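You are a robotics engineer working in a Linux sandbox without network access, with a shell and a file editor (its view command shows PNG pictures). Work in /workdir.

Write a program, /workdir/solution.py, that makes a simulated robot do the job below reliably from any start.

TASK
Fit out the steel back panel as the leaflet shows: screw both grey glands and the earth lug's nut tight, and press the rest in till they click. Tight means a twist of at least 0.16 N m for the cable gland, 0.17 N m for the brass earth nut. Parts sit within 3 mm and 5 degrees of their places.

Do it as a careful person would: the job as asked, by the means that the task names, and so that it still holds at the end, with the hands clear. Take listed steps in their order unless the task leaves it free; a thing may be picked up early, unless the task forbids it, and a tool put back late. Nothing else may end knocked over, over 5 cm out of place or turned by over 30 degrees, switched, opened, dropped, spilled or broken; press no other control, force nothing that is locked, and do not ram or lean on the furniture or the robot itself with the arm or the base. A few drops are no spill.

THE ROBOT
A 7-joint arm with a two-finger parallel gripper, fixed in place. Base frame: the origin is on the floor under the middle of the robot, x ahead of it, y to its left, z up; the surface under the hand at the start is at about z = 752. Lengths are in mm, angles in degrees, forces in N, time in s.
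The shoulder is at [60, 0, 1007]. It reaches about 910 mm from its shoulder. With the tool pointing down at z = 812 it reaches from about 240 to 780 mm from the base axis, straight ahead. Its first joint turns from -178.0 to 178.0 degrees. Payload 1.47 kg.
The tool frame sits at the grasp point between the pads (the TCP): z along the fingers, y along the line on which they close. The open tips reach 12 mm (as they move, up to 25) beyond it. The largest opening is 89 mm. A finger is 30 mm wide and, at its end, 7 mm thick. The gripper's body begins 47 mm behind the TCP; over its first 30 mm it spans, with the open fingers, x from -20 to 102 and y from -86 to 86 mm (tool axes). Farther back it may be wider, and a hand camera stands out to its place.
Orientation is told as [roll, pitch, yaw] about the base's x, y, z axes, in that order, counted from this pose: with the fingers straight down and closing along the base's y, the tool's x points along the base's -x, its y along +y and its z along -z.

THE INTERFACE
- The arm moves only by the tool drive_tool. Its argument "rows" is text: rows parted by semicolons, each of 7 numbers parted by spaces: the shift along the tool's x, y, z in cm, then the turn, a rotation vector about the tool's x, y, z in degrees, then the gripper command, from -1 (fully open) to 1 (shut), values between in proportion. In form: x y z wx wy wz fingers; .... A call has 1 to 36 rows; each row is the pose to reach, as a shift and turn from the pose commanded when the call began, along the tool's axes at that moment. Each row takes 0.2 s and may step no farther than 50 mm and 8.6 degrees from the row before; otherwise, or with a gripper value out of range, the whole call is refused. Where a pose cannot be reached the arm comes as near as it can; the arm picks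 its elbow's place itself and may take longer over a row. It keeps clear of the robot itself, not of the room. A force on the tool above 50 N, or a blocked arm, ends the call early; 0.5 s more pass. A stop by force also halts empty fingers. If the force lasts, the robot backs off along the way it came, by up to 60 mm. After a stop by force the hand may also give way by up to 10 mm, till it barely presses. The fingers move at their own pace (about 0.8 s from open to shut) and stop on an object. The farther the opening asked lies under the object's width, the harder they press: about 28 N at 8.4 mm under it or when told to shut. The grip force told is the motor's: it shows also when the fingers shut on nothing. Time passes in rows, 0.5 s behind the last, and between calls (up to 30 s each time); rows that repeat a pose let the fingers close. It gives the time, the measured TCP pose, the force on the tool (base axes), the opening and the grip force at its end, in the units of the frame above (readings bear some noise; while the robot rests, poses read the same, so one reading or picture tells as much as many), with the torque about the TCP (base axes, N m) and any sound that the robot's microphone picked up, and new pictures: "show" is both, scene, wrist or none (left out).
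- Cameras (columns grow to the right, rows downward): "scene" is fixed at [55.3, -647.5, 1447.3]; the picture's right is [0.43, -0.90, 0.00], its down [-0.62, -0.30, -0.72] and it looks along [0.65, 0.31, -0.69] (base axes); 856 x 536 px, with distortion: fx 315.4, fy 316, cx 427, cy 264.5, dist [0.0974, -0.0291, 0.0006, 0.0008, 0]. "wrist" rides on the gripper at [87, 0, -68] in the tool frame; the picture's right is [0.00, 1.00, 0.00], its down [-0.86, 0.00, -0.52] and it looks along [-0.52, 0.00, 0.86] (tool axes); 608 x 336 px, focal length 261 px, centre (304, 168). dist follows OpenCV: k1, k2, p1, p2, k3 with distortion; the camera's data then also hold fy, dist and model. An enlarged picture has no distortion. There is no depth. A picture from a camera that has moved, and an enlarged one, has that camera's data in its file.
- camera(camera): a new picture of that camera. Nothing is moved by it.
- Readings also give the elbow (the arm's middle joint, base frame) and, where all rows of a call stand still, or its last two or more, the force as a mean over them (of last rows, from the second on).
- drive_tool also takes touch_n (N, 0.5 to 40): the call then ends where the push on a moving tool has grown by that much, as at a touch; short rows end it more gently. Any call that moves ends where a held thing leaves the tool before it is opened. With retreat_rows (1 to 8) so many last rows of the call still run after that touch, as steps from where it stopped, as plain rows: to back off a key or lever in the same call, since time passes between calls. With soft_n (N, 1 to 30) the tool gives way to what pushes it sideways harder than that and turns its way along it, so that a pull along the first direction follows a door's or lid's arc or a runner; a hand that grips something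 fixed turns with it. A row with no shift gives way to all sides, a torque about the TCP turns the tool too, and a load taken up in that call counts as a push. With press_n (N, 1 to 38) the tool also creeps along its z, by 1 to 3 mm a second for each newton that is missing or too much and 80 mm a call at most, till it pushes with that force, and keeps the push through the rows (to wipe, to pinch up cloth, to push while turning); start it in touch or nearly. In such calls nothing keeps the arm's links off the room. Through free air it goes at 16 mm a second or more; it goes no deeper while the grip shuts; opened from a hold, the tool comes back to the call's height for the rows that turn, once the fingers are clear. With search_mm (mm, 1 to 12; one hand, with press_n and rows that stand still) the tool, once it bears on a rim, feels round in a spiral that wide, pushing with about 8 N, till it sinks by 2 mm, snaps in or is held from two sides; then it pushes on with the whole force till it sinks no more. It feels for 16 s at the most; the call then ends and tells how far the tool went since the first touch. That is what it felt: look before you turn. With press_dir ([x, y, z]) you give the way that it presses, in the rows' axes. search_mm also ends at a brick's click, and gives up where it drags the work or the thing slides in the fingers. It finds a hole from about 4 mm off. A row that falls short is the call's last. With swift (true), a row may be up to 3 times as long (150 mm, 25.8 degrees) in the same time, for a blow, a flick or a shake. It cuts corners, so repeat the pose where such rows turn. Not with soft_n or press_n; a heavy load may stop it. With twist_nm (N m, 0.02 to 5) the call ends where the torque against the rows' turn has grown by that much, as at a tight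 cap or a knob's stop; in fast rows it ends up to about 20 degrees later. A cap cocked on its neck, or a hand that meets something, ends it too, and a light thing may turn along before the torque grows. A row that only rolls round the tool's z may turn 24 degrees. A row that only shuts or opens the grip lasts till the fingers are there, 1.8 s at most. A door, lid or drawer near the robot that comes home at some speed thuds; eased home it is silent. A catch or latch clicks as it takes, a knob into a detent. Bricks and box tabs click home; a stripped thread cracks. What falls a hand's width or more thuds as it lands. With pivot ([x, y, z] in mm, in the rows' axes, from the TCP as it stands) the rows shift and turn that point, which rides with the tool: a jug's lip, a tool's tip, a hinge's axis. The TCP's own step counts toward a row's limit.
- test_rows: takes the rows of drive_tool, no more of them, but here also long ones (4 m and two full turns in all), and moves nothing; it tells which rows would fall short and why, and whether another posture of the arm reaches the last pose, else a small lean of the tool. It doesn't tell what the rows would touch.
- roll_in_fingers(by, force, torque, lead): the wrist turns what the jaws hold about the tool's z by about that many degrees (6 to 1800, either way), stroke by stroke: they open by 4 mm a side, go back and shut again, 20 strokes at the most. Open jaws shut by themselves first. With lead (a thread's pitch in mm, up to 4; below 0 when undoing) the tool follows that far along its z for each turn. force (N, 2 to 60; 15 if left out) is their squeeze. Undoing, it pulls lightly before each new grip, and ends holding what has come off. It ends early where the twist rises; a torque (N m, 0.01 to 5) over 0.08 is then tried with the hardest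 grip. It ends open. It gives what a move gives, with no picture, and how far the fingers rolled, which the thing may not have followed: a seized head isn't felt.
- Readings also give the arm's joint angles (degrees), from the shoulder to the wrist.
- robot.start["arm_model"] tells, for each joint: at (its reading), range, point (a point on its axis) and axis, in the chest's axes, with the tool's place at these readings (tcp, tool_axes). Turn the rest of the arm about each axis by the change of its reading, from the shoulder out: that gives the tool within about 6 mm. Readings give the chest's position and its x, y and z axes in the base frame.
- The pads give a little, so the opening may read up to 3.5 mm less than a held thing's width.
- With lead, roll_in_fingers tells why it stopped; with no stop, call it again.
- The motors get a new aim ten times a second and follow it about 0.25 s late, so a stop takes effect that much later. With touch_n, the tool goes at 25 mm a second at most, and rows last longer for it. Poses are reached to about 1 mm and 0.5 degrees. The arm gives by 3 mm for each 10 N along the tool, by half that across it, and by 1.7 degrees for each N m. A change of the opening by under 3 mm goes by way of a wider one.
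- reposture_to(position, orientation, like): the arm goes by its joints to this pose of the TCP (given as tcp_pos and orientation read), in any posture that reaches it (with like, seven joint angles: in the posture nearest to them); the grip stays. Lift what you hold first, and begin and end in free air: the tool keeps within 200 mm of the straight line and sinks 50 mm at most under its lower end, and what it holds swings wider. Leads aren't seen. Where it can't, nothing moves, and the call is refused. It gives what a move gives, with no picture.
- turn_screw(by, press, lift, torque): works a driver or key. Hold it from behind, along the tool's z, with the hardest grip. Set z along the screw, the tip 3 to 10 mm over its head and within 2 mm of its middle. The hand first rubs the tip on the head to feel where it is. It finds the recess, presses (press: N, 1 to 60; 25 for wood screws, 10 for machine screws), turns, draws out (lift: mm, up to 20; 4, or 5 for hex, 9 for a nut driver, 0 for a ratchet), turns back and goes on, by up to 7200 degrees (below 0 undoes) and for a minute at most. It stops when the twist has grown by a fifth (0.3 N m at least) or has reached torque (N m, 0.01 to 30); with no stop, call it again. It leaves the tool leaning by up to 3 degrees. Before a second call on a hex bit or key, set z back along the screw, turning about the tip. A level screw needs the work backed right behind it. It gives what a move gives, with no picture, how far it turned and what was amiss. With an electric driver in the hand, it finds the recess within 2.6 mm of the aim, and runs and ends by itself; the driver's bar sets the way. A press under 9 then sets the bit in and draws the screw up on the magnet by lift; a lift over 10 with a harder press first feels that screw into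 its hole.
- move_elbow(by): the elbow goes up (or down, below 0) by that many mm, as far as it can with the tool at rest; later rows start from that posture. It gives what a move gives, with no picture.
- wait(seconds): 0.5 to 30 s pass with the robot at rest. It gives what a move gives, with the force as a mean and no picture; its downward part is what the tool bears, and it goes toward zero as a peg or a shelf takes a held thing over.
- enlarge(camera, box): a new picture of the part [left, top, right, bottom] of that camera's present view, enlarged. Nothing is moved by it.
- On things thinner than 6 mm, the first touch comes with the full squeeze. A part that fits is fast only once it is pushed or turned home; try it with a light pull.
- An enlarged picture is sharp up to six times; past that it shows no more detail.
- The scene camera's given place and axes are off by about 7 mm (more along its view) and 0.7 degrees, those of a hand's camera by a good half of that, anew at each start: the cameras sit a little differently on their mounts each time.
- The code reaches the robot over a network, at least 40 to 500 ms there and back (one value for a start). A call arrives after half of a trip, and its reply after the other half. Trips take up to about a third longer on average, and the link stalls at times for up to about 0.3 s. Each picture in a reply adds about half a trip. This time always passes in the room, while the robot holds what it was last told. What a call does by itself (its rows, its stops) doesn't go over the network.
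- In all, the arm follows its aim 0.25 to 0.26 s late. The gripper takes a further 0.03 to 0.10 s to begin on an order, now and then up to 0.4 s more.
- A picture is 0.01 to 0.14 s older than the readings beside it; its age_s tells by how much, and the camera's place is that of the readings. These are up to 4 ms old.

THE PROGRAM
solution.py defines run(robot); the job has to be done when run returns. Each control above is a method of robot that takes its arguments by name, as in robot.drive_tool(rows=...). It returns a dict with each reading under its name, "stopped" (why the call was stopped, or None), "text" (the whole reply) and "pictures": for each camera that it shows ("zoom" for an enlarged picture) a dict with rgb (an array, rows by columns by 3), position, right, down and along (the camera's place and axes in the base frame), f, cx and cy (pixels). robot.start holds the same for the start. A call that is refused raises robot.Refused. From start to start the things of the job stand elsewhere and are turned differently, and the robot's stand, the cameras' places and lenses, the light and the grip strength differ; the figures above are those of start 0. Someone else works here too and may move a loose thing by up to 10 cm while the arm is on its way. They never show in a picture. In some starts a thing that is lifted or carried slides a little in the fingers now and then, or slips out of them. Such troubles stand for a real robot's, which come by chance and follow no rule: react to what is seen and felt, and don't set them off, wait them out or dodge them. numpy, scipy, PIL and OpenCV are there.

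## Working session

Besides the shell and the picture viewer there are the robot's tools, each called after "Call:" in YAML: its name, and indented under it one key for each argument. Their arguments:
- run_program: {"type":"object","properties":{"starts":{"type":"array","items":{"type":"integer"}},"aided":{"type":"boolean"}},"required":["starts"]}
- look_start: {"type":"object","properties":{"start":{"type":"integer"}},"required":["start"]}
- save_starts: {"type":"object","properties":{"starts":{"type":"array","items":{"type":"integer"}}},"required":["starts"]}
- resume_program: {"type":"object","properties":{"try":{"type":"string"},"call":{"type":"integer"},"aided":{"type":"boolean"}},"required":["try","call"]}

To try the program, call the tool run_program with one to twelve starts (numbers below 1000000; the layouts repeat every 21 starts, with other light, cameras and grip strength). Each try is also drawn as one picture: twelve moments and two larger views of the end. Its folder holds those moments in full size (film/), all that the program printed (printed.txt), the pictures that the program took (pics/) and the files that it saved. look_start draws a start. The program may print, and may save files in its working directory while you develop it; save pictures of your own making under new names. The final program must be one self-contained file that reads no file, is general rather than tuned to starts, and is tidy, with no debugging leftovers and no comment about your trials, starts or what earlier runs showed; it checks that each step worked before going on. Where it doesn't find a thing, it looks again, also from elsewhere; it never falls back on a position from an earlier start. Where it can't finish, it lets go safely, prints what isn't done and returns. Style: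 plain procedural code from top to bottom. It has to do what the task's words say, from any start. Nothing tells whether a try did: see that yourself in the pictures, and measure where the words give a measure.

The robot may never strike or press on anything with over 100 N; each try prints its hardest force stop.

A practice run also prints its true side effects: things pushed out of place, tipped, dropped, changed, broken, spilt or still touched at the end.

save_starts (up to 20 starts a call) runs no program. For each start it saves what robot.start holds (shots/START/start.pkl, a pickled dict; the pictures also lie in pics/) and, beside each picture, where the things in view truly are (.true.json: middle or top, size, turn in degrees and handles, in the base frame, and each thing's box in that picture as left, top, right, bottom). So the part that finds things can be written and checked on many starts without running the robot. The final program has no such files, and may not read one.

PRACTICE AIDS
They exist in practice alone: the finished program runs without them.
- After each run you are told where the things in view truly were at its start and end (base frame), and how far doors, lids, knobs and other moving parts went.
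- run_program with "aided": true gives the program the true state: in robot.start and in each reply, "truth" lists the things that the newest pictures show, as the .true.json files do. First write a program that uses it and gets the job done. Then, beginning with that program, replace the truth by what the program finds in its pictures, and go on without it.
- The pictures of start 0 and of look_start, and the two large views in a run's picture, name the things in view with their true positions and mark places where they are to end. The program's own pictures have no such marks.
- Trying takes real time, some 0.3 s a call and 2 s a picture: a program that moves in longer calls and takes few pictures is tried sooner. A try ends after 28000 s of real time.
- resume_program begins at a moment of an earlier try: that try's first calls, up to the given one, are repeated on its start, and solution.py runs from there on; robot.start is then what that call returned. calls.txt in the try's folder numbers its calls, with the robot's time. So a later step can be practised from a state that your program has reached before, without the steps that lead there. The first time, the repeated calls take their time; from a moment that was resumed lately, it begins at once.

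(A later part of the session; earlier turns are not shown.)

```bash
cd /workdir && md5sum solution.py sol_v034.py && wc -l src/*.py && cat src/a_head.py && cat src/i_act.py
```

```text
6c12c4631068d691bff66fffefd06f56  solution.py
6c12c4631068d691bff66fffefd06f56  sol_v034.py
   66 src/a_head.py
  181 src/b_arm.py
  227 src/c_world.py
  219 src/d_camera.py
  104 src/e_parts.py
  136 src/f_survey.py
  152 src/g_look.py
  220 src/h_grasp.py
  405 src/i_act.py
  163 src/j_job.py
 1873 total
"""Fits out the steel back panel in the leaflet's order."""
from copy import deepcopy
from itertools import product
from types import SimpleNamespace

import cv2
import numpy as np
from scipy import ndimage
from scipy.optimize import least_squares
from scipy.sparse.csgraph import dijkstra
from scipy.spatial import ConvexHull
from scipy.spatial.transform import Rotation

S = SimpleNamespace()  # what is known about the robot and the bench
X, Y, Z = np.eye(3)

# The robot.
DOWN = np.diag([-1.0, 1.0, -1.0])  # the tool's axes at orientation [0, 0, 0]
FULL_OPENING = 89.0
JOINT_LOW = np.array([-170, -72, -90, 16, -115, -40, -166])
JOINT_HIGH = np.array([170, 110, 90, 166, 115, 165, 166])
FREE_JOINTS = [0, 1, 3, 4, 5, 6]  # the third stays at 0, which keeps the elbow up
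CAMERA_AT = np.array([87.0, 0.0, -68.0])  # the hand camera in the tool frame
CAMERA_AXES = np.array([[0, 1, 0], [-0.8561, 0, -0.5168], [-0.5168, 0, 0.8561]]).T
FOCAL, WIDTH, HEIGHT = 261.1, 608, 336

# The workplace, in the bench frame: u along the panel, v towards the wall, h above the mat.
PANEL_TOP, PLATE_TOP, BOARD_TOP, NEST_FLOOR, STUD_TOP, LUG_SHEET = 30.0, 12.0, 15.0, 3.0, 45.5, 1.2
# The leaflet's steps in their order: part, u, v.
PLACES = [("gland", 112, -62), ("gland", 48, -62), ("grommet", -15, -62), ("grommet", -65, -62),
          ("grommet", -115, -62), ("clip", 130, 0), ("clip", 75, 0), ("clip", 20, 0), ("grille", -70, 52),
          ("green lamp", 40, 62), ("red lamp", 95, 62), ("lug", -131, 0), ("nut", -155, 0),
          ("buffer", 168, 83), ("buffer", -168, 83), ("buffer", 168, -83), ("buffer", -168, -83)]
THREADS = {"gland": (1.5, 0.3, 1050), "nut": (1.0, 0.22, 2130)}  # lead, torque, degrees till it bears
SLACK = 150  # the degrees by which the nut is undone to free the lug
# The panel's holes: u, v, width.
HOLES = np.array([[112, -62, 19], [48, -62, 19], [-15, -62, 19], [-65, -62, 19], [-115, -62, 19],
                  [130, 0, 10], [75, 0, 10], [20, 0, 10], [95, 62, 15], [40, 62, 15],
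                  [168, -83, 9], [-168, -83, 9], [168, 83, 9], [-168, 83, 9]], float)
# The round nests in the two parts boards: u, v, width.
NESTS = np.array([[-260, 30, 22], [-260, -30, 22], [-260, -90, 22], [260, 35, 22], [320, 35, 22],
                  [260, -30, 17.5], [315, -30, 17.5],
                  [-315, -35, 11], [-370, -35, 11], [-315, -90, 11], [-370, -90, 11]])
# Fixed shapes, later ones over earlier ones: u from, u to, v from, v to, h.
MAT = (-590, 590, -222, 455, 0)
PANEL, WINDOW = (-190, 190, -105, 105, PANEL_TOP), (-112, -28, 30, 74, PLATE_TOP)
JIG = [(-212, 212, -117, 117, PLATE_TOP), PANEL, WINDOW,
       (-212, -182, 24, 56, 46), (182, 212, 24, 56, 46), (-158, -152, -3, 3, 46)]
BOARDS = [(-400, -230, -125, 125, BOARD_TOP), (230, 400, -125, 125, BOARD_TOP)]
LUG_REST = (257, 313, 80, 110, 23)
POCKETS = [(-378, -292, 62, 108, NEST_FLOOR)] + [(u - 7, u + 7, -95, -85, NEST_FLOOR) for u in (260, 315, 370)]
ROOM = [(-900, -640, -222, 600, 140), (640, 900, -222, 600, 140), (-900, -760, 100, 600, 320),
        (760, 900, 100, 600, 320), (-900, 900, 455, 600, 2000)]
LEAFLET_SIZE, BIN_SIZE = (426, 193, 270), (152, 236, 128)  # width, depth, height
LEAFLET_LEAN = 30.0
STATIONS = [(-420, -140), (-140, -140), (140, -140), (420, -140), (480, 70), (200, 70), (-200, 70), (-480, 70),
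            (-380, 270), (0, 200), (380, 270)]  # where the survey looks
NOOKS = [(-98, 52), (-70, 52), (-42, 52), (-335, 85)]  # too dark for the survey: the grille's top and the pocket
SURVEY_OFFSETS = [(0, 0), (0, 0), (70, -40), (0, 0), (-70, 40), (0, 0)]  # for the looks of one step
MAP_CORNER, MAP_SHAPE = np.array([-900, -320]), (860, 1801)  # height maps have 1 mm cells
MARGINS = (2, 3, 5, 10)  # side room for the hand, from the least that will do to plenty
SKEWS = [(10, 0, 0), (-10, 0, 0), (0, 0, 20), (0, 0, -20), (16, 0, 0), (-16, 0, 0)]  # for parts hard to get at
SLIDES = [(0, 0, 0), (4, 0, 0), (-4, 0, 0), (0, 4, 0), (0, -4, 0), (3, 7, 0), (-3, 7, 0),
          (0, 0, 12), (0, 0, -12)]  # how a part may have moved between the pads: along x, along z, in pitch
STAND_OFF = 62.0  # how far back the hand waits, and looks, before it takes a part
CLEAR_FIT, FAINT_FIT = 0.33, 0.12  # scores of a fit: beyond doubt, and the least that may be a part


# ---------------------------------------------------------------- looking at one part

def middle_of(part):
    return part.p + part.R @ KINDS[part.kind].middle if part.kind else part.p


def colours_from_afar(name):
    return ("brass", "green") if name == "lug" else (KINDS[name].colour,)


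def may_be(part, name):
    if part.kind:
        return part.kind == name
    return part.colour in colours_from_afar(name) and (name != "grille" or part.width > 35)


def forget(part):
    S.parts = [other for other in S.parts if other is not part]


def picture_of(kind, p, R):
    """An enlarged picture of a part in a pose, ready for fitting."""
    return prepare(zoom_on(p + R @ kind.middle, 0.8 * kind.girth + 35), kind)


def inspect(part):
    """Finds a part's kind and pose from several sides; forgets it where none is there."""
    update_world(part)
    names = [name for name in KINDS if may_be(part, name)]
    point, spread = middle_of(part), (15, 15) if part.kind or part.width > 35 or "lug" in names else (7.5, 7.5)
    pocket = part.colour == "black" and not part.kind and over(POCKETS[0], to_bench(point))  # dark even when empty
    if pocket:
        u0, u1, v0, v1, _ = POCKETS[0]
        point, spread = on_bench((u0 + u1) / 2, (v0 + v1) / 2, BOARD_TOP), (32, 12)
    span = 150 if pocket or "grille" in names else 85
    views, best = [], (-1,)
    set_fingers(FULL_OPENING if span > 100 else max(S.opening, 30))
    poses = viewpoints(point, 5)
    for batch in (poses[:3], poses[3:]):
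        views += [zoom_on(point, span) for pose in batch if travel(*pose)]
        if len(views) > 1:
            best = max(((*fit_pose(KINDS[name], views, point, spread), name) for name in names), key=lambda fit: fit[0])
        if best[0] > CLEAR_FIT:
            break
    dev_inspect(part, best, views)  # DEV
    found = best[1] + best[2] @ KINDS[best[3]].middle if best[0] >= FAINT_FIT else None
    if found is None or any(other.seated and np.linalg.norm(middle_of(other) - found) < 8 for other in S.parts):
        S.stale |= part.sure and not pocket
        S.blanks.append(part)
        forget(part)
        return False
    part.steady = bool(part.kind) and np.linalg.norm(found - point) < 2
    part.score, part.p, part.R, part.kind = best
    part.solid = part.sure = part.fresh = True
    size = max(KINDS[part.kind].girth / 4, 14)
    S.parts = [other for other in S.parts
               if other is part or other.seated or np.linalg.norm(middle_of(other) - found) > size]
    return True


def still_there(part):
    """Whether the camera sees a part where it was."""
    kind = KINDS[part.kind]
    view = picture_of(kind, part.p, part.R)
    p, _, (score,) = refine(kind, part.p, part.R, [view], (3, 2, 1.5, 1, 0.7), (3, 3, 0.2, 1, 1, 3))
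    dev_log("last look", round(score, 2), (p - part.p).round(1))  # DEV
    return score > 0.4 * part.score and np.linalg.norm(p - part.p) < 2.2


def holding():
    """Whether the shut fingers are as far apart as the held part is wide."""
    if S.held is not None and not S.held.width - 6 < S.reply["opening"] < S.held.across + 2:
        dev_log("LOST", S.reply["opening"], to_bench(S.p).round(), S.reply["stopped"])  # DEV
        S.held, S.stale = None, True
    return S.held is not None


def measure_hold():
    """Looks how the part sits between the fingers, and takes it over where it has slid."""
    held, kind = S.held, KINDS[S.held.kind]
    p, R = S.p + S.R @ held.p, S.R @ held.R
    view, fits = picture_of(kind, p, R), []
    for along, down, pitch in SLIDES:
        turned = turn(S.R[:, 1], pitch) @ R
        start = p + (R - turned) @ kind.middle + S.R @ [along, 0, down]
        *pose, (score,) = refine(kind, start, turned, [view], (2.5, 2, 1.5, 1, 0.7, 0.7), (1.5, 0.3, 1.5, 1, 4, 1),
                                 frame=S.R, resting=False)
        fits.append((score + 0.04 * (along == down == pitch == 0), *pose))
    score, seen_p, seen_R = max(fits, key=lambda fit: fit[0])
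    slid = S.R.T @ (seen_p - p + (seen_R - R) @ kind.middle)
    pitch = Rotation.from_matrix(S.R.T @ seen_R @ R.T @ S.R).as_rotvec(degrees=True)[1]
    dev_hold(view, score, slid, pitch, seen_p, seen_R)  # DEV
    if score > FAINT_FIT and (np.linalg.norm(slid) > 2 or abs(pitch) > 5):
        turned = turn(Y, pitch * (abs(pitch) > 3)) @ held.R
        held.p, held.R = held.p + slid * [1, 0, 1] + (held.R - turned) @ kind.middle, turned


# ---------------------------------------------------------------- handling one part

def go_near(p, R, way, least):
    """Travels to the nearest pose in free air on a way out from a tool pose, with its load if it has one."""
    loaded = holding()
    for distance in least + np.array([0, 10, 20, 35, 55, 80]):
        arrived = headroom((p + distance * way)[None], R[None])[0] > 0 and travel(p + distance * way, R)
        if arrived or loaded != holding():
            return arrived and loaded == holding()
    return False


def creep_to(p, R, step, touch):
    """Moves in short rows; False where the hand or its load touches something on the way."""
    return follow(line(S.aim, (S.aim[0] + p - S.p, R @ S.R.T @ S.aim[1]), step), touch_n=touch)


def lower_to_touch():
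    creep_to(S.p - to_bench(S.p)[2] * Z, S.R, 1, 3)


def let_go(opening):
    """Opens the fingers and draws the hand back along them."""
    S.held = None
    set_fingers(opening)
    p, R = S.aim
    near = (p - 12 * R[:, 2], R)
    follow(line(S.aim, near, 4) + line(near, (p - STAND_OFF * R[:, 2], R), 17) + [(p - STAND_OFF * R[:, 2], R)])


def pick(part, grasp):
    """Takes a part and lifts it; False where it isn't in the hand afterwards."""
    p, R = grasp.pose
    part.fresh = False
    set_fingers(grasp.opening)
    if not go_near(p, R, -R[:, 2], STAND_OFF) or not (still_there(part) or part.steady):
        return False
    if creep_to(p - 28 * R[:, 2], R, 5, 4) and creep_to(p - 4 * R[:, 2], R, 2, 4) and creep_to(p, R, 1, 3):
        settle_at(p, R)
    dev_log("at grasp", (S.R.T @ (S.p - p)).round(1), S.reply["stopped"])  # DEV
    if np.linalg.norm(S.p - p) < 3.2:
        grasp.p = grasp.p + R.T @ (p - S.p) * [1, 0, 1]
        set_fingers(0)
        dev_log("gripped", S.reply["opening"], S.reply["grip_force"], S.reply["ft_force"])  # DEV
        if grasp.width - 5 < S.reply["opening"] < grasp.across + 2:
            S.held = grasp
            forget(part)
            update_world()
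            near = (S.aim[0] + 9 * Z, S.aim[1])
            follow(line(S.aim, near, 3) + line(near, (near[0] + 15 * Z, near[1]), 8))
            return holding()
    let_go(grasp.opening)
    return False


def put_down(part, job):
    """Puts the held part on a free place, as upright as the grasp allows, or else where the hand is."""
    pose = rest_pose(S.held, S.p, job, 1) or rest_pose(S.held, S.p, job, 4)
    if pose and go_near(*tool_at(*pose, S.held.p, S.held.R), Z, 20):
        measure_hold()
        p, R = tool_at(*pose, S.held.p, S.held.R)
        if creep_to(p + (S.held.fall + 6) * Z, R, 3, 4):
            creep_to(p - 1.5 * Z, R, 0.5, 2.5)
        dev_log("put", to_bench(pose[0]).round(), (S.p - p).round(1), S.reply["ft_force"], S.reply["stopped"] is not None)  # DEV
    elif holding():
        dev_log("PUT HERE", pose is None)  # DEV
        lower_to_touch()
    if holding():
        part.p, part.R = S.p + S.R @ S.held.p, S.R @ S.held.R
        S.parts.append(part)
        let_go(S.held.across + 6)


def drag_nearer(part):
    """Slides and turns a part under the finger tips, so that it lies nearer and points at the robot."""
    update_world(part)
    kind, part.fresh = KINDS[part.kind], False
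    points = (kind.points - kind.middle) @ part.R.T
    top = middle_of(part) + points[:, 2].max() * Z
    set_fingers(max(np.ptp(kind.points[:, 0]) - 30, 0))
    moves = []
    for way, spin in product(np.vstack([ring(length, 0, 16) for length in (15, 40, 70)]), (0, -20, 20, -40, 40)):
        shares = np.linspace(0.25, 1, 7)
        swept = to_bench(middle_of(part) + shares[:, None, None] * way + points @ turn(Z, -spin * shares))
        if (swept[..., 2] > height_at(S.grown[1], swept) - 2).all() and swept[..., 1].min() > MAT[2] + 10:
            out = (top + way - S.shoulder) * [1, 1, 0]
            moves.append((np.linalg.norm(out) - 150 * abs(unit(out) @ turn(Z, spin) @ part.R[:, 0]), way, spin))
    for (_, way, spin), lean in product(sorted(moves, key=lambda move: move[0])[:8], (25, 35, 45, 55)):
        R = turn(Z, azimuth(top) + 180 + spin * np.array([-0.7, 0.3])) @ turn(Y, lean) @ DOWN
        p = [top, top + way] - R @ [-15, 0, tip_reach(S.opening)]
        free = np.isfinite(crowding(p + 2 * Z, R, S.opening, S.opening))
        if (inverse(p, R)[1] & free).all() and go_near(p[0], R[0], Z, 15):
            if not creep_to(p[0] - 3 * Z, R[0], 1, 2):
                end = (S.aim[0] + p[1] - p[0], R[1])
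                follow(line(S.aim, end, 2.5), press_n=4, press_dir=(S.R.T @ -Z).tolist())
                dev_log("dragged", lean, spin, (way @ S.axes).round(), (S.p - p[1]).round(1), S.reply["ft_force"], dev_text())  # DEV
                part.R = turn(Z, spin) @ part.R
                part.p = top + way - points[:, 2].max() * Z - part.R @ kind.middle
            shift(30 * Z, 6)
            return


# ---------------------------------------------------------------- fitting one part
# p and R are the tool's pose with the held part seated.

def press(force, **search):
    """Presses straight down; with a search it feels round for the hole and ends with the push eased."""
    follow([S.aim] * 5, press_n=force, press_dir=(S.R.T @ -Z).tolist(), **search)
    dev_log("press", force, search.get("search_mm", 0), S.reply["ft_force"], dev_text())  # DEV
    push = np.array(S.reply["ft_force"])
    if search and push[2] > 4:
        follow([(S.aim[0] + push * [0.15, 0.15, 0.25], S.aim[1])] * 2)
        dev_log("eased", S.reply["ft_force"], dev_text())  # DEV


def clicked():
    """Whether the last sound was that of a catch taking."""
    return S.heard[-1:] == ["snap"]


def click_in(job, p):
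    """Presses the held part into its hole; tells whether it is in, clicked or not."""
    for search in (3, 6):
        press(14, search_mm=search)
        dev_log("depth", (S.p - p).round(1))  # DEV
        if clicked() or not holding() or S.p[2] - p[2] < job.rise - 1.2:
            return clicked() or holding()
    return False


def poke(job):
    """Presses a part that stands in its hole home with the shut finger tips."""
    set_fingers(0)
    p = job.p + (KINDS[job.kind].points[:, 2].max() + tip_reach(0)) * Z
    R = plumb(S.R)
    if creep_to(p + (job.rise + 3) * Z, R, 4, 4):
        creep_to(p, R, 1, 3)
    for force in (22, 34):
        if S.p[2] - p[2] < job.rise - 1 and not clicked():
            press(force)
    let_go(0)


def slip_on(job, p, R):
    """Lowers the lug's ring over the stud, trying round about where it lands on top."""
    for offset in np.vstack([[0, 0, 0], ring(1.1, 0, 6), ring(2.2, 0, 12)]):
        settle_at(p + offset + (job.rise + 1.5) * Z, R)
        creep_to(p + offset - 1 * Z, R, 0.6, 2)
        dev_log("lug", (offset @ S.axes).round(1), ((S.p - p) @ S.axes).round(1), S.reply["ft_force"])  # DEV
        if not holding():
            return False
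        if S.p[2] - p[2] < job.rise - 4:
            if S.p[2] - p[2] > 2:
                press(4)
            return True
        shift(2.5 * Z, 1.5)
    return False


def start_thread(job, p, R):
    """Lowers a gland or the nut till it rests on the first thread; tells whether it is in."""
    thread = job.turns * job.lead / 360
    creep_to(p, R, 0.5, 2.5)
    dev_log("lowered", (S.p - p).round(1), job.rise, S.reply["ft_force"])  # DEV
    if S.p[2] - p[2] > thread + (job.rise - thread) / 4 and holding():
        press(9, search_mm=3)
        dev_log("searched", (S.p - p).round(1))  # DEV
    return holding() and S.p[2] - p[2] < thread + (job.rise - thread) / 2


def roll(job, by, torque):
    """Turns a gland or the nut; tells how far the fingers went and why they stopped."""
    take(S.robot.roll_in_fingers(by=by, force=15, lead=np.sign(by) * job.lead, torque=torque))
    dev_log("roll", to_bench(S.p).round(1), dev_text())  # DEV
    S.held, S.opening = None, S.reply["opening"]
    return abs(S.reply["fingers rolled"]), S.reply["stopped"] or ""


def over_thread(job, left):
    """The tool's pose for turning a gland or the nut that has so many degrees left to go."""
    hold = KINDS[job.kind].holds[0]
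    return job.p + (hold.low + 2 + tip_reach(hold.width) + max(left, 0) * job.lead / 360) * Z, plumb(job.axes)


def tighten(job, left):
    """Screws a gland or the nut down by the degrees left and pulls it up.

    False where it falls out, or where it jams early; then it is undone again.
    """
    for _ in range(5):
        p = over_thread(job, left)[0]
        if np.linalg.norm(S.p - p) > 1.8 or angle(S.R[:, 2], -Z) > 2:
            dev_log("recentre", (S.p - p).round(1))  # DEV
            set_fingers(max(S.opening, job.opening))
            settle_at(p, plumb(S.R))
        rolled, why = roll(job, 1800, job.torque)
        left -= rolled
        if "nothing" in why:
            return False
        if "twist" in why or left < -900:
            break
    if left < 0.3 * job.turns:
        roll(job, 80, 1.15 * job.torque)
        return True
    for _ in range(2):
        if "off its thread" in roll(job, -min((job.turns - left) / 2 + 180, 1000), 0.5)[1]:
            break
    return False


def looks_seated(job, R):
    """Whether the camera sees a part in a job's place, at its full depth."""
    kind = KINDS[job.kind]
    view = picture_of(kind, job.p, R)
    fits = [refine(kind, job.p + up * Z, R @ turn(Z, spin), [view], (2.5, 2, 1.5, 1, 0.7), (0.5, 0.5, 3, 2, 2, 10))
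            for up in (0, 4) for spin in ((0, 20, 40) if job.kind == "gland" else (0,))]
    p, _, (score,) = max(fits, key=lambda fit: fit[2][0])
    dev_seated(job, score, p - job.p, view, _)  # DEV
    return score > FAINT_FIT and abs(p[2] - job.p[2]) < 2.8


def seat(part, job):
    """Carries the held part to its place and fits it. It stays in the hand where it doesn't go in."""
    held = S.held
    pose = seat_pose(job, held, 2)
    if pose is None or not go_near(*tool_at(*pose, held.p, held.R), Z, job.rise + 14):
        return
    measure_hold()
    p, R = tool_at(*pose, held.p, held.R)
    if angle(R[:, 2], -Z) > 15 or np.isinf(crowding(p[None] + 2 * Z, R[None], held.width, held.width + 7)[0]):
        return
    S.heard, inside = [], False
    job.axes, job.opening = R, (held.across if job.lead else held.width) + 7
    if creep_to(p + (job.rise + 3) * Z, R, 3, 4):
        settle_at(p + (job.rise + 1.5) * Z, R)
        inside = start_thread(job, p, R) if job.lead else slip_on(job, p, R) if job.kind == "lug" else click_in(job, p)
    if not inside:
        shift((job.rise + 14) * Z, 5)
        return
    home = not job.lead or tighten(job, job.turns)
    let_go(job.opening)
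    if not job.lead and job.kind != "lug":
        if not clicked():
            poke(job)
        home = clicked()
    part.p, part.R = pose
    S.parts.append(part)
    part.seated = home and (looks_seated(job, pose[1]) or inspect(part) and np.linalg.norm(part.p - job.p) < 2.5)
    if part.seated and job.kind == "grille":  # other parts may come to lie on it
        draw_part(S.ground, part)
    dev_log("DONE" if part.seated else "NOT DONE", job.kind, S.heard)  # DEV


# ---------------------------------------------------------------- the lug's direction

def come_down_to(p, R, opening):
    """Brings the open fingers down round a fitted part; False where they don't get there."""
    set_fingers(opening)
    if go_near(p, R, Z, 25) and creep_to(p + 4 * Z, R, 2, 4) and creep_to(p, R, 1, 3):
        settle_at(p, R)
    return np.linalg.norm(S.p - p) < 2.5


def lug_turn(lug):
    """By how many degrees the camera sees the lug turned round its stud; None where it isn't made out."""
    kind, stud = KINDS["lug"], lug.p + S.axes @ LUG_EYE
    update_world(next(part for part in S.parts if part.kind == "lug" and part.seated))
    views = [picture_of(kind, lug.p, S.axes) for pose in viewpoints(lug.p + 5 * Z, 2, slants=(28, 42)) if travel(*pose)]
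    if not views:
        return None
    fits = [refine(kind, stud - R @ LUG_EYE, R, views, (2.5, 2, 1.5, 1, 0.7), (1, 1, 0.3, 1, 1, 10))
            for R in S.axes @ turn(Z, np.arange(-48, 49, 6))]
    _, R, scores = max(fits, key=lambda fit: fit[2].mean())
    u, v, _ = R[:, 0] @ S.axes
    dev_lug(np.degrees(np.arctan2(v, u)), scores, views, _, R, fits)  # DEV
    return np.degrees(np.arctan2(v, u)) if scores.mean() > FAINT_FIT else None


def swing_lug(lug, turned):
    """Takes the lug by its tail and swings it round the stud to its place."""
    stud, tail = lug.p + S.axes @ LUG_EYE, S.axes @ ([6, 0, tip_reach(12) + 2] - LUG_EYE)
    poses = [(stud + spin @ tail, spin @ plumb(lug.axes)) for spin in turn(Z, np.linspace(turned, 0, 12))]
    if come_down_to(*poses[0], lug.opening + 2):
        set_fingers(0)
        follow(poses + poses[-1:])
    dev_log("swung", S.reply["ft_force"], S.reply["opening"])  # DEV
    let_go(lug.opening)


def align_lug(lug, nut=None):
    """Sees to it that the lug's tail points the right way. A nut that is on is slackened for that."""
    turned = lug_turn(lug)
    for _ in range(3):
        if turned is None or abs(turned) < 2.5:
            break
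        if nut and come_down_to(*over_thread(nut, 0), nut.opening):
            roll(nut, -SLACK, 0.5)
            let_go(nut.opening)
            turned = lug_turn(lug) or turned
        swing_lug(lug, turned)
        if nut:
            if not (come_down_to(*over_thread(nut, SLACK), nut.opening) and tighten(nut, SLACK)):
                return False
            let_go(nut.opening)
        turned = lug_turn(lug)
    return turned is not None and abs(turned) < 4.5
```

```bash
cd /workdir && cat src/j_job.py && cat final.sh mk.sh && cat x_nut.py && cat devlog.py
```

```text
# ---------------------------------------------------------------- the job

def list_jobs():
    """The leaflet's steps: which part goes where, and how far above its seat (rise) it first meets its place.

    axes and opening are the hand's as it fits the part.
    """
    jobs = []
    for name, u, v in PLACES:
        kind = KINDS[name]
        lead, torque, turns = THREADS.get(name, (0, 0, 0))
        h = PANEL_TOP + {"lug": 0, "nut": LUG_SHEET}.get(name, -kind.seat)
        rise = STUD_TOP - h if name in ("lug", "nut") else kind.seat
        jobs.append(SimpleNamespace(kind=name, p=on_bench(u, v, h), rise=rise, lead=lead, torque=torque, turns=turns,
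                                    axes=None, opening=None, done=False))
    return jobs


def survey(colour, offset):
    """Looks over the whole bench for loose parts; what is new since the first look may be of the colour given."""
    set_fingers(FULL_OPENING)
    views = overview(np.add(STATIONS, offset))
    S.balance = white_balance(views)
    maps = [colours(view) for view in views]
    S.furnished = S.furnished or place_furniture(views, maps)
    spots = spot_parts(views, maps)
    S.parts = [part for part in S.parts if part.seated]
    if not any(part.kind == "lug" for part in S.parts):
        u0, u1, v0, v1, h = LUG_REST
        spots.append(loose_part("brass", on_bench((u0 + u1) / 2, (v0 + v1) / 2, h + 4), 1.0, 40, S.first is None))
    if S.first is None:
        S.first = (views, [deepcopy(spot) for spot in spots if spot.solid])
    else:
        spots += spot_changes(S.first[0], views, S.first[1] + S.parts + [spot for spot in spots if spot.solid], colour)
    for spot in spots:
        blanks = sum(np.linalg.norm(spot.p - middle_of(old)) < 12 for old in S.blanks if old.colour == spot.colour)
        if blanks:
            spot.score, spot.solid, spot.sure = min(spot.score, 0.3) * (blanks < 2 or spot.score > 0.8), False, False
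    if any(offset):
        spots += [loose_part(colour, on_bench(*uv, height_at(S.ground, uv) + 8), 0.21, 40, False) for uv in NOOKS]
    S.parts += spots
    S.stale = False
    update_world()
    dev_survey()  # DEV
    for spot in spots:
        if spot.solid and over(PANEL, to_bench(spot.p)) and any(spot is part for part in S.parts):
            inspect(spot)


def find(name):
    """A loose part of a kind whose pose has just been measured; None where the bench needs a new look."""
    while not S.stale:
        likely = [one for one in S.parts if may_be(one, name) and not one.seated and (one.kind or one.score > 0.2)]
        if not likely:
            break
        part = max(likely, key=lambda one: (one.fresh, bool(one.kind), name == "grille" and one.width > 48, one.score))
        if (part.fresh or inspect(part)) and part.kind == name:
            return part
    return None


def neighbours(part):
    """The loose parts that may be in the way of the hand at a part, the nearest first."""
    def room(other):
        return np.linalg.norm(middle_of(other) - middle_of(part)) - (other.width + part.width) / 2

    loose = [other for other in S.parts if other is not part and other.solid and not other.seated]
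    return sorted((other for other in loose if room(other) < 50), key=room)


def choose_grasp(part, job):
    """A grasp of a part, if need be after a close look at its neighbours; None where there is none."""
    update_world(part)
    grasp = plan_grasp(part, job)
    unknown = [other for other in neighbours(part) if not other.kind]
    if unknown and grasp is None:
        for other in unknown:
            inspect(other)
        update_world(part)
        grasp = plan_grasp(part, job)
    for skew in SKEWS:
        grasp = grasp or plan_grasp(part, None, skew)
    dev_grasp(part, grasp)  # DEV
    return grasp


def do(job):
    """Finds a part for a job, rights it or clears the way to it where need be, and fits it."""
    offsets, stuck, missed = list(SURVEY_OFFSETS), 0, 0
    for attempt in range(20):
        S.stale |= attempt in (7, 14)  # something may have been misjudged
        if S.stale and offsets:
            survey(colours_from_afar(job.kind)[0], offsets.pop(0))
        if S.stale or stuck > 7:
            break
        part = find(job.kind)
        if part is None:
            S.stale = True
            continue
        grasp, wanted = choose_grasp(part, job), part
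        for other in neighbours(wanted):
            if grasp is None and (other.fresh or inspect(other)):
                part, grasp = other, choose_grasp(other, None)
        if grasp is None or missed > 1:
            stuck += 1
            part, grasp = wanted, plan_pinch(wanted) if stuck % 3 else None
        if grasp is None:
            missed = 0
            drag_nearer(wanted)
        elif pick(part, grasp):
            missed = 0
            if grasp.direct:
                seat(part, job)
            if part.seated:
                return True
            if holding():
                put_down(part, job if part is wanted else None)
        else:
            missed += 1
    return False


def do_all(jobs):
    """Does the jobs in their order, till one can't be done."""
    lug = next(job for job in jobs if job.kind == "lug")
    for job in jobs:
        job.done = do(job)
        if not job.done:
            return
        if job.kind in ("lug", "nut"):
            lug.done = align_lug(lug, None if job is lug else job)


def run(robot):
    start = robot.start
    S.robot, S.opening, S.held, S.heard = robot, FULL_OPENING, None, []
    S.shoulder = start["chest position"] + start["arm_model"]["point"][0] @ np.array(start["chest axes"])
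    S.mount, S.dice = np.zeros(6), np.random.default_rng(0)
    S.parts, S.blanks = [], []  # what lies on the bench, and the places that proved empty
    S.first, S.stale = None, True  # the first survey, and whether a new one is due
    S.ground, S.furnished = draw_ground(), False
    S.furniture = np.float32(map_places(np.array([0, 140]), 0)[1] > 0) * LEAFLET_SIZE[2]  # till it has been seen
    take(start)
    update_world()
    if not locate_panel():
        print("Nothing is done: the panel was not found.")
        return
    dev_start()  # DEV
    jobs = list_jobs()
    jobs = dev_jobs(jobs)  # DEV
    try:
        do_all(jobs)
    except robot.Refused as refusal:
        print(f"A move was refused: {refusal}")
    if holding():
        lower_to_touch()
        let_go(S.held.opening)
    shift(60 * Z)
    dev_end()  # DEV
    left = [job.kind for job in jobs if not job.done]
    print("Not done: " + ", ".join(left) if left else "The panel is fitted out.")
cd /workdir; cat $(ls src/[a-z]_*.py) | grep -v '# DEV$' > ${1:-solution.py}
cd /workdir; cat $(ls src/[a-z]_*.py) $1 > solution.py

def dev_jobs(jobs):
    jobs[12].torque = 0.1
    return [jobs[11], jobs[12]]
VIEW = []
def nut_yaw(nut):
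    def seen():
        r = S.robot.camera(camera="wrist")
        return [t for t in r.get("truth") or [] if "nut" in t["name"]]
    for pose in VIEW + viewpoints(nut.p + 15 * Z, 10, 220):
        if travel(*pose):
            T = seen()
            if T:
                VIEW[:] = [pose]
                return T[0]["yaw"]
def wrench(step, count, twist, **more):
    p0, R0 = S.aim
    rows = ["0 0 0 0 0 0 1"] * 5 + [f"0 0 0 0 0 {step * (k + 1)} 1" for k in range(count)]
    take(S.robot.drive_tool(rows="; ".join(rows), twist_nm=twist, **more))
    dev_log("   wrench", step, count, twist, "turned", round(turn_between(R0, S.R)), S.reply["moment"], S.reply["grip_force"], S.reply["stopped"])
    S.opening = 0
    set_fingers(31)
    follow(line(S.aim, (p0, R0)))
    settle_at(p0, R0)
def do_all(jobs):
    lug, nut = jobs
    for job in jobs:
        job.done = do(job)
    update_world()
    dev_log("YAW start", nut_yaw(nut))
    def rolls(t, n=1):
        for _ in range(n):
            take(S.robot.roll_in_fingers(by=60, force=60, lead=1.0, torque=t))
            S.opening = S.reply["opening"]
            dev_log("   hard roll", t, dev_text())
    steps = [(f"roll {t}", lambda t=t: rolls(t)) for t in (0.13, 0.15, 0.17, 0.19)] + [("roll 0.22", lambda: rolls(0.22, 3))]
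    steps += [("slow", lambda: [wrench(2, 25, t) for t in (0.15, 0.17, 0.19, 0.21, 0.23)]),
              ("mid", lambda: [wrench(8, 8, t) for t in (0.17, 0.19, 0.21, 0.23, 0.26)]),
              ("fast", lambda: [wrench(23, 3, t) for t in (0.17, 0.19, 0.21, 0.23, 0.26)]),
              ("roll 0.3", lambda: rolls(0.3, 2))]
    for name, step in steps:
        if come_down_to(*over_thread(nut, 0), nut.opening):
            step()
        let_go(nut.opening)
        dev_log("YAW", name, nut_yaw(nut), S.heard)


import pickle, time, os
LOG = open("log.txt", "w")
def dev_log(*a):
    print(f"{S.reply['clock']:.0f}", *a, file=LOG, flush=True)
def dev_text():
    keep = [l[:90] for l in S.reply["text"].splitlines() if l.split(":")[0].split(" ")[0] in ("heard", "stopped", "the", "fingers", "strokes")]
    return keep
def dev_truth(point, name=None):
    T = getattr(S, "dev_truth", [])
    T = [t for t in T if np.linalg.norm(t["centre"] - point) < 30]
    if not T: return "no truth"
    t = min(T, key=lambda t: np.linalg.norm(t["centre"] - point))
    return f"truth {t['name']} e{(point - t['centre']).round(1)} t{t['tilt']}"
_zoom = zoom
def zoom(times, pixel):
    half = np.array([WIDTH, HEIGHT]) / 2 / np.clip(times, 1, 6)
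    middle = np.clip(pixel, half, [WIDTH, HEIGHT] - half)
    box = [int(round(edge)) for edge in np.r_[middle - half, middle + half]]
    r = S.robot.enlarge(camera="wrist", box=box)
    S.dev_truth = r.get("truth") or []
    return corrected(r["pictures"]["zoom"], S.mount)
def dev_overlay(view, kind, p, R, tag, size=240):
    at, ac, w, b = visible_edges(kind, p, R, view.at); c = project(view, p + R @ kind.middle)
    px = project(view, at); half = max(np.abs(px - c).max() * 1.4, 40); k = size / 2 / half
    im = cv2.warpAffine(view.rgb, np.float32([[k, 0, size / 2 - k * c[0]], [0, k, size / 2 - k * c[1]]]), (size, size), flags=cv2.INTER_CUBIC)
    if kind.colour == "black": im = (255 * (im / 255.) ** .6).astype(np.uint8)
    for q, bb in zip(px, b): cv2.circle(im, tuple(((q - c) * k * 16 + size * 8).astype(int)), 12, (255, 0, 255) if bb else (255, 160, 0), -1, cv2.LINE_AA, 4)
    cv2.putText(im, f"{S.reply['clock']:.0f} {tag}", (3, 14), 0, .45, (255, 255, 0), 1)
    S.dev_n = getattr(S, "dev_n", 0) + 1
    cv2.imwrite(f"ov_{S.dev_n:03d}_{tag.split()[0]}.jpg", im[..., ::-1])
def dev_inspect(part, best, views):
    if best[0] == -1: return dev_log("inspect: no views", part.colour, to_bench(part.p).round())
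    k = KINDS[best[3]]; m = best[1] + best[2] @ k.middle
    dev_log("inspect", part.colour, f"{part.score:.2f} ->", best[3], f"{best[0]:.2f}", to_bench(m).round(1), f"t{angle(best[2][:, 2], Z):.0f}", len(views), dev_truth(m))
    if best[0] < 0.45:
        for v in views: dev_overlay(v, k, best[1], best[2], f"insp {best[3]} {best[0]:.2f}")
def dev_hold(view, score, slid, pitch, p, R):
    k = KINDS[S.held.kind]
    dev_log("hold", f"{score:.2f}", slid.round(1), round(pitch, 1), dev_truth(p + R @ k.middle))
    dev_overlay(view, k, p, R, f"hold {score:.2f} {slid[0]:.1f} {slid[2]:.1f} {pitch:.0f}")
    pickle.dump((view.given, S.mount, S.balance, S.held, S.p, S.R, S.dev_truth), open(f"hold_{S.dev_n:03d}.pkl", "wb"))
def dev_seated(job, score, off, view, R):
    k = KINDS[job.kind]
    dev_log("seated?", job.kind, f"{score:.2f}", off.round(1), dev_truth(job.p + S.axes @ k.middle))
    dev_overlay(view, k, job.p + off, R, f"seat {score:.2f} {off[2]:.1f}")
def dev_grasp(part, g):
    dev_log("--- grasp", part.kind, None if g is None else f"direct {g.direct} lean {angle(g.R[:, 2], -Z):.0f} tool {angle(g.pose[1][:, 2], -Z):.0f} x {(g.p + g.R @ KINDS[g.kind].middle)[0]:.0f} open {g.opening:.0f} rest {angle(g.up, Z):.0f}")
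def dev_start():
    dev_log("origin", S.origin.round(2), "mount", S.mount.round(2), "yaw", round(bench_yaw(), 2))
def dev_survey():
    dev_log("SURVEY", " ".join(f"{p.colour}:{p.score:.2f}/{p.width:.0f}@{to_bench(p.p)[0]:.0f},{to_bench(p.p)[1]:.0f}" for p in S.parts if p.score > 0.2 and not p.seated))
def dev_jobs(jobs):
    return jobs
def dev_end():
    dev_log("heard", S.heard, "cpu", round(time.process_time()))

def dev_cal(views):
    keep = (S.mount, S.origin, S.axes)
    miss = calibrate(views); seen = [len(hole_pixels(corrected(v.given, S.mount), 5)) for v in views]
    dev_log("cal", round(miss, 3), seen, S.mount.round(2), S.origin.round(1))
    if miss > 0.3: pickle.dump(([v.given for v in views], keep), open(f"cal_{S.reply['clock']:.0f}.pkl", "wb"))
    S.mount, S.origin, S.axes = keep

def dev_lug(turned, scores, views, p, R, fits):
    T = [t for t in S.dev_truth if "lug" in t["name"]]
    dev_log("LUG", round(turned, 1), scores.round(2), [(t["yaw"] - bench_yaw() + 270 + 180) % 360 - 180 for t in T],
            "others", sorted({(round(float(f[2].mean()), 2), round(float(np.degrees(np.arctan2(*(f[1][:, 0] @ S.axes)[1::-1]))))) for f in fits})[::-1][:4])
    for v in views: dev_overlay(v, KINDS["lug"], p, R, f"lug {turned:.1f}")
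```

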